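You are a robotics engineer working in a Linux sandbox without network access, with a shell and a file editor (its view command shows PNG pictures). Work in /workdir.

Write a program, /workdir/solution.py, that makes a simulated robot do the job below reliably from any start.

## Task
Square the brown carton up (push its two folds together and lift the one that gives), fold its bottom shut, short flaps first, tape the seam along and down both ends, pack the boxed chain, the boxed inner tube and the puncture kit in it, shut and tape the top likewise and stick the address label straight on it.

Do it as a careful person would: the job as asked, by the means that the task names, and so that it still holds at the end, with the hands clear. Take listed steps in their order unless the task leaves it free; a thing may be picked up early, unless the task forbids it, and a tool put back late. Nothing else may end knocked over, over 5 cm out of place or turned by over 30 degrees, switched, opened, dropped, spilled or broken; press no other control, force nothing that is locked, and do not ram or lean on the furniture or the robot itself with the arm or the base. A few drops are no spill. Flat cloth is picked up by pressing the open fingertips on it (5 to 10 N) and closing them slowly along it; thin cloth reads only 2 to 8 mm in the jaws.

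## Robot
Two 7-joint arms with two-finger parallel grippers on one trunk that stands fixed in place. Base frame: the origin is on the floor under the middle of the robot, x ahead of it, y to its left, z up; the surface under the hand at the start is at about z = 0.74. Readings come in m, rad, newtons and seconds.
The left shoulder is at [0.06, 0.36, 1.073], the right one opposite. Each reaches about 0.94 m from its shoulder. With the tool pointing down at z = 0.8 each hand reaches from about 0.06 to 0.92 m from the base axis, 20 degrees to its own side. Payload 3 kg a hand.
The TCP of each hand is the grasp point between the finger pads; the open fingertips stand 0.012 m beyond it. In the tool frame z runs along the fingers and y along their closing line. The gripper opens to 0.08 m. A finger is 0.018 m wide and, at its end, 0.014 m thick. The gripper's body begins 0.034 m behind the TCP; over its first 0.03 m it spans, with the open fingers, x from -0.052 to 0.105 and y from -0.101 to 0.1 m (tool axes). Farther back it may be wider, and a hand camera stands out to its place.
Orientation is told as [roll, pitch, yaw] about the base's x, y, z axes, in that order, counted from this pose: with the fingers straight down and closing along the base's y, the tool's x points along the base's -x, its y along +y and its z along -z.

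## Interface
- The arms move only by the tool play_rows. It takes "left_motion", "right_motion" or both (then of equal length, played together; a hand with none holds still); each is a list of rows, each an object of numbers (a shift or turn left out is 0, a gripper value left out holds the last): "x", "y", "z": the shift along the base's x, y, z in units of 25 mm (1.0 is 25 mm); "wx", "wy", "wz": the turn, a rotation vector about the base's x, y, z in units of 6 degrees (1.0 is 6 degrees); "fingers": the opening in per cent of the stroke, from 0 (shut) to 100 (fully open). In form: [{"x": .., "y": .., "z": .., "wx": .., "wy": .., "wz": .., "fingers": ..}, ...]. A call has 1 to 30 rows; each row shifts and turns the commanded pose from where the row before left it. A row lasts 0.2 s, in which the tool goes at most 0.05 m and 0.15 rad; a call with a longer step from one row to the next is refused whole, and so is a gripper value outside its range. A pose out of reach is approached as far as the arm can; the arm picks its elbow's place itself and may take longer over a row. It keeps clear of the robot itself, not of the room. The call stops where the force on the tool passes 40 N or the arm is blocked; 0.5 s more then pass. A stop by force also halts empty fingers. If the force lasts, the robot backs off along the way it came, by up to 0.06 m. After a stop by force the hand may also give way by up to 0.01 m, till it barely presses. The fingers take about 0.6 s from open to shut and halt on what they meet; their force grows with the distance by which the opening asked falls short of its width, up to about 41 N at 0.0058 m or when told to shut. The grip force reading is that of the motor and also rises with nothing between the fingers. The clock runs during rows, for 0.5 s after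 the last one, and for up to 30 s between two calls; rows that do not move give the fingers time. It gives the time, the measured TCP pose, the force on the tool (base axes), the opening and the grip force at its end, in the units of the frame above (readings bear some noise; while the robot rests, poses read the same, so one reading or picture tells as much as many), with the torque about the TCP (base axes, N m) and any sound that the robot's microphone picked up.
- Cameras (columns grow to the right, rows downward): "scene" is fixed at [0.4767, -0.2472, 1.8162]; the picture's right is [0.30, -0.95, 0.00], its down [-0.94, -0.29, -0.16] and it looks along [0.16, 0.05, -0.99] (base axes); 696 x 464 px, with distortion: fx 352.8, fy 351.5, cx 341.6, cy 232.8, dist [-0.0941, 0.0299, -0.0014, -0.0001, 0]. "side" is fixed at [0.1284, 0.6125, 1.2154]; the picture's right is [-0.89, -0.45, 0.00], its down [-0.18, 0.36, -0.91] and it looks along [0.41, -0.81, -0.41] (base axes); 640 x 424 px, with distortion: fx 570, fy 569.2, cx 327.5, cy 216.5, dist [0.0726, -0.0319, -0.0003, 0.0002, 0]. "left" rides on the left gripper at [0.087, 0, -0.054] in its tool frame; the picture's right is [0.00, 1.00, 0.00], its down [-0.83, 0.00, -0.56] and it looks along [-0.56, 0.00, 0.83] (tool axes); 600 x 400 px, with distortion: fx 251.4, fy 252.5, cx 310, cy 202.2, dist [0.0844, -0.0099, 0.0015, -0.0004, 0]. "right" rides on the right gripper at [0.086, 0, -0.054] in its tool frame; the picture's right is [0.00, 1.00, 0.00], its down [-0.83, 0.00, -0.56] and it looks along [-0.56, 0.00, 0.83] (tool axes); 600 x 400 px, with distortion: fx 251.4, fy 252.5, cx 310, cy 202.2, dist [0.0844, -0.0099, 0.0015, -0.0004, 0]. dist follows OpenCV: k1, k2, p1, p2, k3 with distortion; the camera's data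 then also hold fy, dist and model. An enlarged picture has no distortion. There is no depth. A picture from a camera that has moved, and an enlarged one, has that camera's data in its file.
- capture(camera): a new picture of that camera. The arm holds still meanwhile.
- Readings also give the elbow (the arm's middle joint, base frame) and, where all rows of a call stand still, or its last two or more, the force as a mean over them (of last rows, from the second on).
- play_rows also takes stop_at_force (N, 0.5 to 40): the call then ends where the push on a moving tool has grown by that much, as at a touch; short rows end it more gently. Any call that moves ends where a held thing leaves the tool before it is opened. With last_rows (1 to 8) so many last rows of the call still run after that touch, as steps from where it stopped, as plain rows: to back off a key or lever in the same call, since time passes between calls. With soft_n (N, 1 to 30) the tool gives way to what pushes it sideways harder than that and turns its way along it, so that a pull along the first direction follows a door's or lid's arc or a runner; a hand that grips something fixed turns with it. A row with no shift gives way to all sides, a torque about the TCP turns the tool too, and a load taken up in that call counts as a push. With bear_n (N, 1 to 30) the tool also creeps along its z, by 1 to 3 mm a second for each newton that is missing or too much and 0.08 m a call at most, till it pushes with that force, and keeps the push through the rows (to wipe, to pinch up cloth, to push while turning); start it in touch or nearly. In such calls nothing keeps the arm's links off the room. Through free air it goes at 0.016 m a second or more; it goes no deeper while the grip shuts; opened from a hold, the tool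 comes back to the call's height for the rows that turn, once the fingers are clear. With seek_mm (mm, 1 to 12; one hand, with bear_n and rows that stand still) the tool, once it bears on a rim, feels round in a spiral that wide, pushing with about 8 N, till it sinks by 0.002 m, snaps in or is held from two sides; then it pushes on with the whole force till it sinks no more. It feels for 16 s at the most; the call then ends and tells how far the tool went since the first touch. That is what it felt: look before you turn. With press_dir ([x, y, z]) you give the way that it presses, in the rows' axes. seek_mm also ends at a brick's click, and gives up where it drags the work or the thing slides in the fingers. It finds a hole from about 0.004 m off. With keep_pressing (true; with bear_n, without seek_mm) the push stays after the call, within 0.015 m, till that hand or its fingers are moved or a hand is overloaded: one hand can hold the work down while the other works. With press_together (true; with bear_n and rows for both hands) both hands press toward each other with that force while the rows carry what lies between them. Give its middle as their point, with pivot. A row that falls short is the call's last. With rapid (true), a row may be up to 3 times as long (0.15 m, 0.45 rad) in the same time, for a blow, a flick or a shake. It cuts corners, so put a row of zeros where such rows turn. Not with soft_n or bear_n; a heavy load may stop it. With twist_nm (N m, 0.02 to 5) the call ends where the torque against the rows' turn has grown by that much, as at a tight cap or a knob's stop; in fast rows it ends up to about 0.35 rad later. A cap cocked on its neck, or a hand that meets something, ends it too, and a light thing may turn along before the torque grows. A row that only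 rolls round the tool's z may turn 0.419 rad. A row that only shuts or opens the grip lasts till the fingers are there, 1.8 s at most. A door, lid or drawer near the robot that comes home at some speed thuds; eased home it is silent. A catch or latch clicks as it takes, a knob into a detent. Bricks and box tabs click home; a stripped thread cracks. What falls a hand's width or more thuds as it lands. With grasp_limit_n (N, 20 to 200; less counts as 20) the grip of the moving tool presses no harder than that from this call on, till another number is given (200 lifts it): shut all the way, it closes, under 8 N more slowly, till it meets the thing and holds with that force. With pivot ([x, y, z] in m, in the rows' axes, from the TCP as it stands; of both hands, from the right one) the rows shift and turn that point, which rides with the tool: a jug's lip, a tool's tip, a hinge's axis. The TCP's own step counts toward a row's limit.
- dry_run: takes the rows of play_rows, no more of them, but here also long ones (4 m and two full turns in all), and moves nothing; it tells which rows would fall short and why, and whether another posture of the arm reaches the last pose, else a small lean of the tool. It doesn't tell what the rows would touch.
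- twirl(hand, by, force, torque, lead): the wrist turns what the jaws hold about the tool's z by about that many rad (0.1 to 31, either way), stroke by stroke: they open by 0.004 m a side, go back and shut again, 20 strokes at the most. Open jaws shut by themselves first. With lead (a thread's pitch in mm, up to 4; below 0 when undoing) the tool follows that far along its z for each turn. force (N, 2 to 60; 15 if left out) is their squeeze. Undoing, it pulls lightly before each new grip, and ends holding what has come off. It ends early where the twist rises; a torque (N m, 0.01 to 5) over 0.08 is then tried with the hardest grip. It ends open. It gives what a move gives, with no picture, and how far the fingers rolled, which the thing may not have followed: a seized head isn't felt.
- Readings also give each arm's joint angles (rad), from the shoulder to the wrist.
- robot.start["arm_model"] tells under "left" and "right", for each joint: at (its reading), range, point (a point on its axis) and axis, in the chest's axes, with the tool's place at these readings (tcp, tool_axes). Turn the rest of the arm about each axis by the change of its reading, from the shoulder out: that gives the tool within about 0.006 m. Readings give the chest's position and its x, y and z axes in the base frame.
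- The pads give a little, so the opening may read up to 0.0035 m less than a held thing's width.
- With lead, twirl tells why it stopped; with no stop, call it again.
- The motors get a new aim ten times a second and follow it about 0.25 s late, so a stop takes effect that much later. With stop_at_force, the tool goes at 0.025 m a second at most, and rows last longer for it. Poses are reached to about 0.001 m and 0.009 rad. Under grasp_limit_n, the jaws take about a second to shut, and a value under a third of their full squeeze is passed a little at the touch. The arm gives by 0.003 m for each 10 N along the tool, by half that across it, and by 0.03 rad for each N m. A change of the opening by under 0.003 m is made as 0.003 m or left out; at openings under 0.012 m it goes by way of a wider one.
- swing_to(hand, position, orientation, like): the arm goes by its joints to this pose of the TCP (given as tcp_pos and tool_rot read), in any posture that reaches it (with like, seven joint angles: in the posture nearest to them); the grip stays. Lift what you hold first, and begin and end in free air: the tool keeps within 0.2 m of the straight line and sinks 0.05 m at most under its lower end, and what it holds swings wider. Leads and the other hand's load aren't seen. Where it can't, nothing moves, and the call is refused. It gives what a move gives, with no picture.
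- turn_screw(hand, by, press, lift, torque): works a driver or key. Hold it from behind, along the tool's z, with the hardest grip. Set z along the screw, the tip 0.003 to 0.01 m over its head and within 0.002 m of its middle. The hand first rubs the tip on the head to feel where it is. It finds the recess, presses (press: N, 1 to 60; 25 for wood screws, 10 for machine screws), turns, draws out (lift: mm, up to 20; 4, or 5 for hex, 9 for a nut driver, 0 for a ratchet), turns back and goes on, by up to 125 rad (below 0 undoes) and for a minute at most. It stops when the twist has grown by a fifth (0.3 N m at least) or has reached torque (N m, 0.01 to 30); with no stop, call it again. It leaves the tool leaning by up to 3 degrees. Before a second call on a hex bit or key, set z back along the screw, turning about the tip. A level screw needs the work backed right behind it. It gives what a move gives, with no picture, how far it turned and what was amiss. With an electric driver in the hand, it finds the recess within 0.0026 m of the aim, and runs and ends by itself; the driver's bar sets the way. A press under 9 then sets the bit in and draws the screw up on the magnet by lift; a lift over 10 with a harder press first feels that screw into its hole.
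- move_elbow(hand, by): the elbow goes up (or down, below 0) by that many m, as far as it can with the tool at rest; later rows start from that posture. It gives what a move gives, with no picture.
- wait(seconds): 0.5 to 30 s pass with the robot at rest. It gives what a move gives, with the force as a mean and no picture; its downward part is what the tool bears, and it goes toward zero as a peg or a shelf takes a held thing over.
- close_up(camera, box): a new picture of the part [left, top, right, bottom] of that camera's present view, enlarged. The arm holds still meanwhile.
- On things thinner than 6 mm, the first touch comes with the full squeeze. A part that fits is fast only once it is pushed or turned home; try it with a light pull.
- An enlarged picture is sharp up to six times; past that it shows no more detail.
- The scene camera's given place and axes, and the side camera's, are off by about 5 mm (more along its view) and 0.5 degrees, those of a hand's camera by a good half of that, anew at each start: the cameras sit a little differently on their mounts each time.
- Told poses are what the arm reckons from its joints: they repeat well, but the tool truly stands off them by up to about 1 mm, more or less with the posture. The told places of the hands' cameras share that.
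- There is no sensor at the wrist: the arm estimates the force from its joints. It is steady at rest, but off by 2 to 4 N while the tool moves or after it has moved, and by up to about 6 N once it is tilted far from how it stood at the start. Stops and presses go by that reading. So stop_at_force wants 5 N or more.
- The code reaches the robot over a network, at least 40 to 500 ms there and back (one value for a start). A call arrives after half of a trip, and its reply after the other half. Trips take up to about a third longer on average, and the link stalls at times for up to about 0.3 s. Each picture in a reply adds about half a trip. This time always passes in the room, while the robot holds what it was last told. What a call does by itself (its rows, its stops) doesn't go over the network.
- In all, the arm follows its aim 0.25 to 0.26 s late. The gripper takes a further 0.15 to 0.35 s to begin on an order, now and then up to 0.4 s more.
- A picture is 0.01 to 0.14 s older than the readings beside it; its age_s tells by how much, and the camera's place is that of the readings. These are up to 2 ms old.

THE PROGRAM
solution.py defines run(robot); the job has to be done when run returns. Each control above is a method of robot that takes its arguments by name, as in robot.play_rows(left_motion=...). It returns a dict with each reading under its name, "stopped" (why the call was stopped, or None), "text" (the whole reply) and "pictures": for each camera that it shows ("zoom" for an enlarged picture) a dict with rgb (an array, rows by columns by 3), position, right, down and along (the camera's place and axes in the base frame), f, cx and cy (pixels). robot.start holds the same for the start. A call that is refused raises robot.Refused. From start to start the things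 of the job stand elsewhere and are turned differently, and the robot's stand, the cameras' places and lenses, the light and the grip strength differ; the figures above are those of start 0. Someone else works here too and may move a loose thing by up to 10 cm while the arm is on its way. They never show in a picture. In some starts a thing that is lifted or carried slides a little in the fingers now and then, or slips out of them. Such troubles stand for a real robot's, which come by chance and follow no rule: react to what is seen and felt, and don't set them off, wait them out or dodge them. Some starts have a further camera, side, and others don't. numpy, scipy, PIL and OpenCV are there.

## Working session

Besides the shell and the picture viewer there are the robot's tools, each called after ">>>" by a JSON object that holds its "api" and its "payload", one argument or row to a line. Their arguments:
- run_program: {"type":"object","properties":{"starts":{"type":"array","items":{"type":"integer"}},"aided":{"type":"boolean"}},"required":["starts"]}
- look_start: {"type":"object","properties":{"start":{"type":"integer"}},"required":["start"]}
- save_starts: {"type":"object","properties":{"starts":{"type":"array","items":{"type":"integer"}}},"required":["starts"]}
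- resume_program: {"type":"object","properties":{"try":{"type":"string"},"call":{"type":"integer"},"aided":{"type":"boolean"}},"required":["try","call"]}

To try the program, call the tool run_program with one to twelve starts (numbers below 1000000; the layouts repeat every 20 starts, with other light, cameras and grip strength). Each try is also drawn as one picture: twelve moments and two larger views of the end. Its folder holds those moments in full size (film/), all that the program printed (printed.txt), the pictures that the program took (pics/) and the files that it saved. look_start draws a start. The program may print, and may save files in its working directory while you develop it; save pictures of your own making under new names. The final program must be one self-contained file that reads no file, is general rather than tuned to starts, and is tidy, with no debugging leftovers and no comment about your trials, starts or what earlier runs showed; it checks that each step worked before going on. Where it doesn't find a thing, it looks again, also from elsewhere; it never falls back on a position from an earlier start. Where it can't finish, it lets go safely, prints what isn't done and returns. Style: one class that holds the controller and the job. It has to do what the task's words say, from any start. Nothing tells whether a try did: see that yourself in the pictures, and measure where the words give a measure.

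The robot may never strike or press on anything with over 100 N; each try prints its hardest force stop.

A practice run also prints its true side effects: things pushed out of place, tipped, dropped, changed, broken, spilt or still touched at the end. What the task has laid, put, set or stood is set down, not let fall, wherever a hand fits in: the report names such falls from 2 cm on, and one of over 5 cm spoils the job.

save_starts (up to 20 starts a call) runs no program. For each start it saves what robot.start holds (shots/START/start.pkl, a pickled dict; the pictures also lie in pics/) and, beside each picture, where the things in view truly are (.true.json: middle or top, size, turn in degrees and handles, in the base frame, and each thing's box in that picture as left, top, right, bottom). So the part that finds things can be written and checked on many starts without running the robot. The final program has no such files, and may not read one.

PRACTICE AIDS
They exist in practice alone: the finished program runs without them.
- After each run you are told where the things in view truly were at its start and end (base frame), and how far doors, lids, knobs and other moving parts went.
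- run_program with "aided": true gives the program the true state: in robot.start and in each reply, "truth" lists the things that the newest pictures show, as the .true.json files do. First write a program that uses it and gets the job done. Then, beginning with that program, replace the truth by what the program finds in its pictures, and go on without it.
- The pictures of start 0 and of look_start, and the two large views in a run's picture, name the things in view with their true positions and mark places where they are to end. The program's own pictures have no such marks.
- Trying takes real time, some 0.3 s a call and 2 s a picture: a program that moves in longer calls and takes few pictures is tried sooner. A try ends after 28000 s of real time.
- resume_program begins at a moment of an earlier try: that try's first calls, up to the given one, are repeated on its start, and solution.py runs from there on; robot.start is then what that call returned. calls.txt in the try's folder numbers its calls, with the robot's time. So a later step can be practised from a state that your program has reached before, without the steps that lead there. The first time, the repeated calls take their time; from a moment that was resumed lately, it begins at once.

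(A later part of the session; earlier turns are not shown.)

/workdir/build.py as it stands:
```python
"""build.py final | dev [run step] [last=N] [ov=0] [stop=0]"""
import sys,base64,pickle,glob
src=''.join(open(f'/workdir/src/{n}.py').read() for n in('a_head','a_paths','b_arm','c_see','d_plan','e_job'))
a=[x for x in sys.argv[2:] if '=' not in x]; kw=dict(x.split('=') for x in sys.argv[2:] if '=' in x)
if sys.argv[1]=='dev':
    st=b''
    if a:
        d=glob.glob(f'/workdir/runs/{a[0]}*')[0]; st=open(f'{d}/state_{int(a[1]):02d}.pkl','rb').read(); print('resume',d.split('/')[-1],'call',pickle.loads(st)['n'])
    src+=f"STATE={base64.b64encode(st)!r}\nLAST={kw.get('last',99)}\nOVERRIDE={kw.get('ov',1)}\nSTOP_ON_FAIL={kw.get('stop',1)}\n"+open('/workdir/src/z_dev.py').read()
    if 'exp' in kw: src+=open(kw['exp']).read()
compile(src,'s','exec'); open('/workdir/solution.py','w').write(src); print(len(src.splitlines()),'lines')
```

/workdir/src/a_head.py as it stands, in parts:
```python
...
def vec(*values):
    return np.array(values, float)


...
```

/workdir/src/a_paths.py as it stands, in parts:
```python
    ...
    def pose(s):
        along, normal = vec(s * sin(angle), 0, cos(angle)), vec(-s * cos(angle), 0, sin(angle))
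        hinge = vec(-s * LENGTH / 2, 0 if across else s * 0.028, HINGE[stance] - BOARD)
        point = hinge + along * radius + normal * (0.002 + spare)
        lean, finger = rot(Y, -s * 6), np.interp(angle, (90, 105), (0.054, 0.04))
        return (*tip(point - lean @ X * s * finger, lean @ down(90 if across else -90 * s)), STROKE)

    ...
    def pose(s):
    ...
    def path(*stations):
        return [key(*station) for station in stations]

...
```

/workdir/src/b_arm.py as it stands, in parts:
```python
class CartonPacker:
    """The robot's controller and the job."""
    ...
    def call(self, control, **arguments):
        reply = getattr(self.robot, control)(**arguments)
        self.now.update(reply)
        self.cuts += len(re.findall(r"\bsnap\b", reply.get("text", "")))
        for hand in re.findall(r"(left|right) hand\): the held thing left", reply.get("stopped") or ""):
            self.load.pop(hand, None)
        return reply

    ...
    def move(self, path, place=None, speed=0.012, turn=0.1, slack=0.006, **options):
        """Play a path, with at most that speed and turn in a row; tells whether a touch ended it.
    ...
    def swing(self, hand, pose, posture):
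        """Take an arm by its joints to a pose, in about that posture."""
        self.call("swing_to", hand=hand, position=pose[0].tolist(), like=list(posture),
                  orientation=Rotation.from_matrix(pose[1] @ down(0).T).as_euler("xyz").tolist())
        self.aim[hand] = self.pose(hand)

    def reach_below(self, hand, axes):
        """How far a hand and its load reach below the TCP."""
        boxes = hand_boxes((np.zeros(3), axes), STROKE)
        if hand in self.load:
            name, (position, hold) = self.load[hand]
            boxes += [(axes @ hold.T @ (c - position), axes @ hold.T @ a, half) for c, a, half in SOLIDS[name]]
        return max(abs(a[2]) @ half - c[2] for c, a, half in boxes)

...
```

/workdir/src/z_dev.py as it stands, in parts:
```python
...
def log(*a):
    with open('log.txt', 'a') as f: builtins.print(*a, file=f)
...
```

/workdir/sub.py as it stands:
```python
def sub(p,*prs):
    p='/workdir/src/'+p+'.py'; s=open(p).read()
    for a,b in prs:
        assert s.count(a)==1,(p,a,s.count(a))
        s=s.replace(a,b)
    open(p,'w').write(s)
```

```bash
cd /workdir && python3 - <<'E'
from sub import sub
sub('b_arm',
('self.untwist(hand, floor + 0.1 * (hand in self.load), ','self.untwist(hand, path[-1][hand], floor + 0.1 * (hand in self.load), '),
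('self.untwist(hand, floor, (0','self.untwist(hand, path[-1][hand], floor, (0'),
('def untwist(self, hand, floor, posture):','def untwist(self, hand, goal, floor, posture):'),
('''        position, axes = self.pose(hand)
        position[2] = max(position[2], floor + self.reach_below(hand, axes) + 0.05)
        self.move([{hand: (position, axes, None)}], speed=0.04, slack=0.1)
        with contextlib.suppress(self.robot.Refused):
            self.swing(hand, self.pose(hand), posture)
''','''        start, goal = ((vec(*position[:2], max(position[2], floor + self.reach_below(hand, axes) + 0.05)), axes, None)
                       for position, axes in (self.pose(hand), goal[:2]))
        self.move([{hand: start}], speed=0.04, slack=0.1)
        with contextlib.suppress(self.robot.Refused):
            self.swing(hand, goal, posture)
'''))
sub('z_dev',('''        r = CartonPacker.call(self, control, **a); self.n += 1
''','''        try: r = CartonPacker.call(self, control, **a)
        except self.robot.Refused as e: log('   REFUSED', control, str(e)[:200]); raise
        self.n += 1
'''))
E
python3 build.py dev 062_start9 14 ov=0 stop=1 last=14
```

```text
resume 062_start9 call 265
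1812 lines
```

>>> {"api": "resume_program", "payload": {
  "try": "062_start9",
  "call": 265,
  "aided": true
}}

```text
start 9: the program ran to its end; ended at 696 s after 14 calls; force stops 0; side effects: parcel back top is still touched; parcel front top is still touched; picture: runs/067_start9/film.png
truly, at the start (base frame, m): brown carton middle [0.471, -0.064, 0.742], turned -90.0 degrees; boxed chain middle [0.463, 0.204, 0.757], turned 2.0 degrees; brown carton inside top [0.431, -0.064, 0.818], turned -90.0 degrees; boxed inner tube middle [0.461, 0.284, 0.766], turned 2.0 degrees; puncture kit middle [0.466, 0.124, 0.756], turned 2.0 degrees; address label middle [0.669, -0.331, 0.815], turned -116.0 degrees; folded orange t-shirt middle [0.71, 0.307, 0.771], turned -89.0 degrees; label feeder middle [0.693, -0.343, 0.777], turned -116.0 degrees; folded orange t-shirt middle [0.718, 0.312, 0.75], turned -91.0 degrees; brown carton back top flap middle [0.554, -0.214, 0.751], turned to 0.0 degrees (shut 90.0, open 0.0); brown carton right top flap middle [0.55, -0.249, 0.744], turned to -0.0 degrees (shut 90.0, open 0.0); order tray middle [0.463, 0.204, 0.747], turned -88.0 degrees; brown carton back wall middle [0.47, -0.214, 0.751], turned to 178.0 degrees (shut 90.0, open 0.0); brown carton right wall middle [0.47, -0.249, 0.744], turned to 2.0 degrees (shut 90.0, open 0.0); brown carton back bottom flap middle [0.386, -0.213, 0.751], turned to 0.0 degrees (shut 90.0, open 0.0); brown carton right bottom flap middle [0.39, -0.248, 0.744], turned to -0.0 degrees (shut 90.0, open 0.0)
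truly, at the end (base frame, m): brown carton middle [0.647, -0.058, 0.787], turned -26.0 degrees; boxed chain middle [0.619, -0.129, 0.801], turned -116.0 degrees; address label middle [0.669, -0.331, 0.815], turned -116.0 degrees; brown carton left top flap middle [0.55, -0.096, 0.829], turned to 89.5 degrees (shut 90.0, open 0.0); brown carton front top flap middle [0.631, -0.093, 0.836], turned to 85.5 degrees (shut 90.0, open 0.0); brown carton back top flap middle [0.601, -0.164, 0.836], turned to 85.7 degrees (shut 90.0, open 0.0); brown carton left wall middle [0.515, -0.08, 0.787], turned to 88.3 degrees (shut 90.0, open 0.0); brown carton back wall middle [0.584, -0.199, 0.787], turned to 91.7 degrees (shut 90.0, open 0.0); brown carton right top flap middle [0.682, -0.161, 0.829], turned to 89.5 degrees (shut 90.0, open 0.0); brown carton back bottom flap middle [0.601, -0.164, 0.742], turned to 90.0 degrees (shut 90.0, open 0.0); brown carton right bottom flap middle [0.682, -0.161, 0.745], turned to 89.7 degrees (shut 90.0, open 0.0); brown carton right wall middle [0.717, -0.177, 0.787], turned to 88.3 degrees (shut 90.0, open 0.0); red tape gun middle [0.38, -0.476, 0.769], turned -59.0 degrees; label feeder middle [0.693, -0.343, 0.777], turned -116.0 degrees; folded blue shorts middle [0.711, -0.61, 0.764], turned -89.0 degrees; order tray middle [0.463, 0.204, 0.747], turned -88.0 degrees
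truly, parts that move: brown carton back top flap turns from 90 (shut) to 0 (open) degrees: 0 at the start, 0 to 90 on the way, 85.7 at the end; brown carton right top flap turns from 90 (shut) to 0 (open) degrees: -0 at the start, -0 to 89.7 on the way, 89.5 at the end; brown carton back wall turns from 90 (shut) to 0 (open) degrees: 178 at the start, 91.7 to 178 on the way, 91.7 at the end; brown carton right wall turns from 90 (shut) to 0 (open) degrees: 2 at the start, 2 to 88.3 on the way, 88.3 at the end; brown carton back bottom flap turns from 90 (shut) to 0 (open) degrees: 0 at the start, 0 to 90 on the way, 90 at the end; brown carton right bottom flap turns from 90 (shut) to 0 (open) degrees: -0 at the start, -0 to 89.7 on the way, 89.7 at the end; brown carton front top flap turns from 90 (shut) to 0 (open) degrees: 36.8 at the start, 36.8 to 89.9 on the way, 85.5 at the end; brown carton left top flap turns from 90 (shut) to 0 (open) degrees: 87.6 at the start, 87.6 to 89.7 on the way, 89.5 at the end
```

```bash
cd /workdir; cat $(ls -d runs/067*)/log.txt | grep -v "   gun" | cut -c1-250 | tail -12
```

```text
[14] tape the top call 265 t670 real 0
   room 1.00 
   rec[272] tape gun (0.403,-0.516,-98.7) q0.54 err [ 0.1 -0.3 -0.7]
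   rec[274] tape gun (0.404,-0.516,-98.2) q0.51 err [ 0.8 -0.3 -0.2]
   ~moved red tape gun [0.402, -0.516, 0.808] y-99.0 -> [0.38, -0.476, 0.769] y-59.0 t0 call 278
   stop call 278 travel: stopped in row 9 (right hand): the held thing left the tool; the commanded pose is now the measured one
   FAIL stopped in row 9 (right hand): the held thing left the tool; the commanded pose is now the ['f:1799', 'tape:1469', 'run_tape:1433', 'travel:648', 'move:589']
END call 279 t695 real 36
```

```bash
cd /workdir && ls && wc -l src/*.py
```

```text
build.py
cal.py
cur_start
e.tmp
e1.py
e2.py
exp.py
exp_gun.py
exp_sq.py
exp_t2.py
exp_tape.py
ikmap.py
kin.py
lay.py
lg.sh
lib.py
m.py
mem.py
mk.sh
mont.py
off.py
p1.txt
p2.txt
pics
plan_test.py
pt2.py
pv.py
runs
shots
solution.py
src
start0
sub.py
t.py
t_in.py
t_sag.py
tilt.py
v
ve.py
vis.py
vstat.py
vt.py
vt1.py
vv.py
vw.py
z.sh
  298 src/a_head.py
  219 src/a_paths.py
  147 src/b_arm.py
  243 src/c_see.py
  140 src/d_plan.py
  628 src/e_job.py
  133 src/z_dev.py
 1808 total
```

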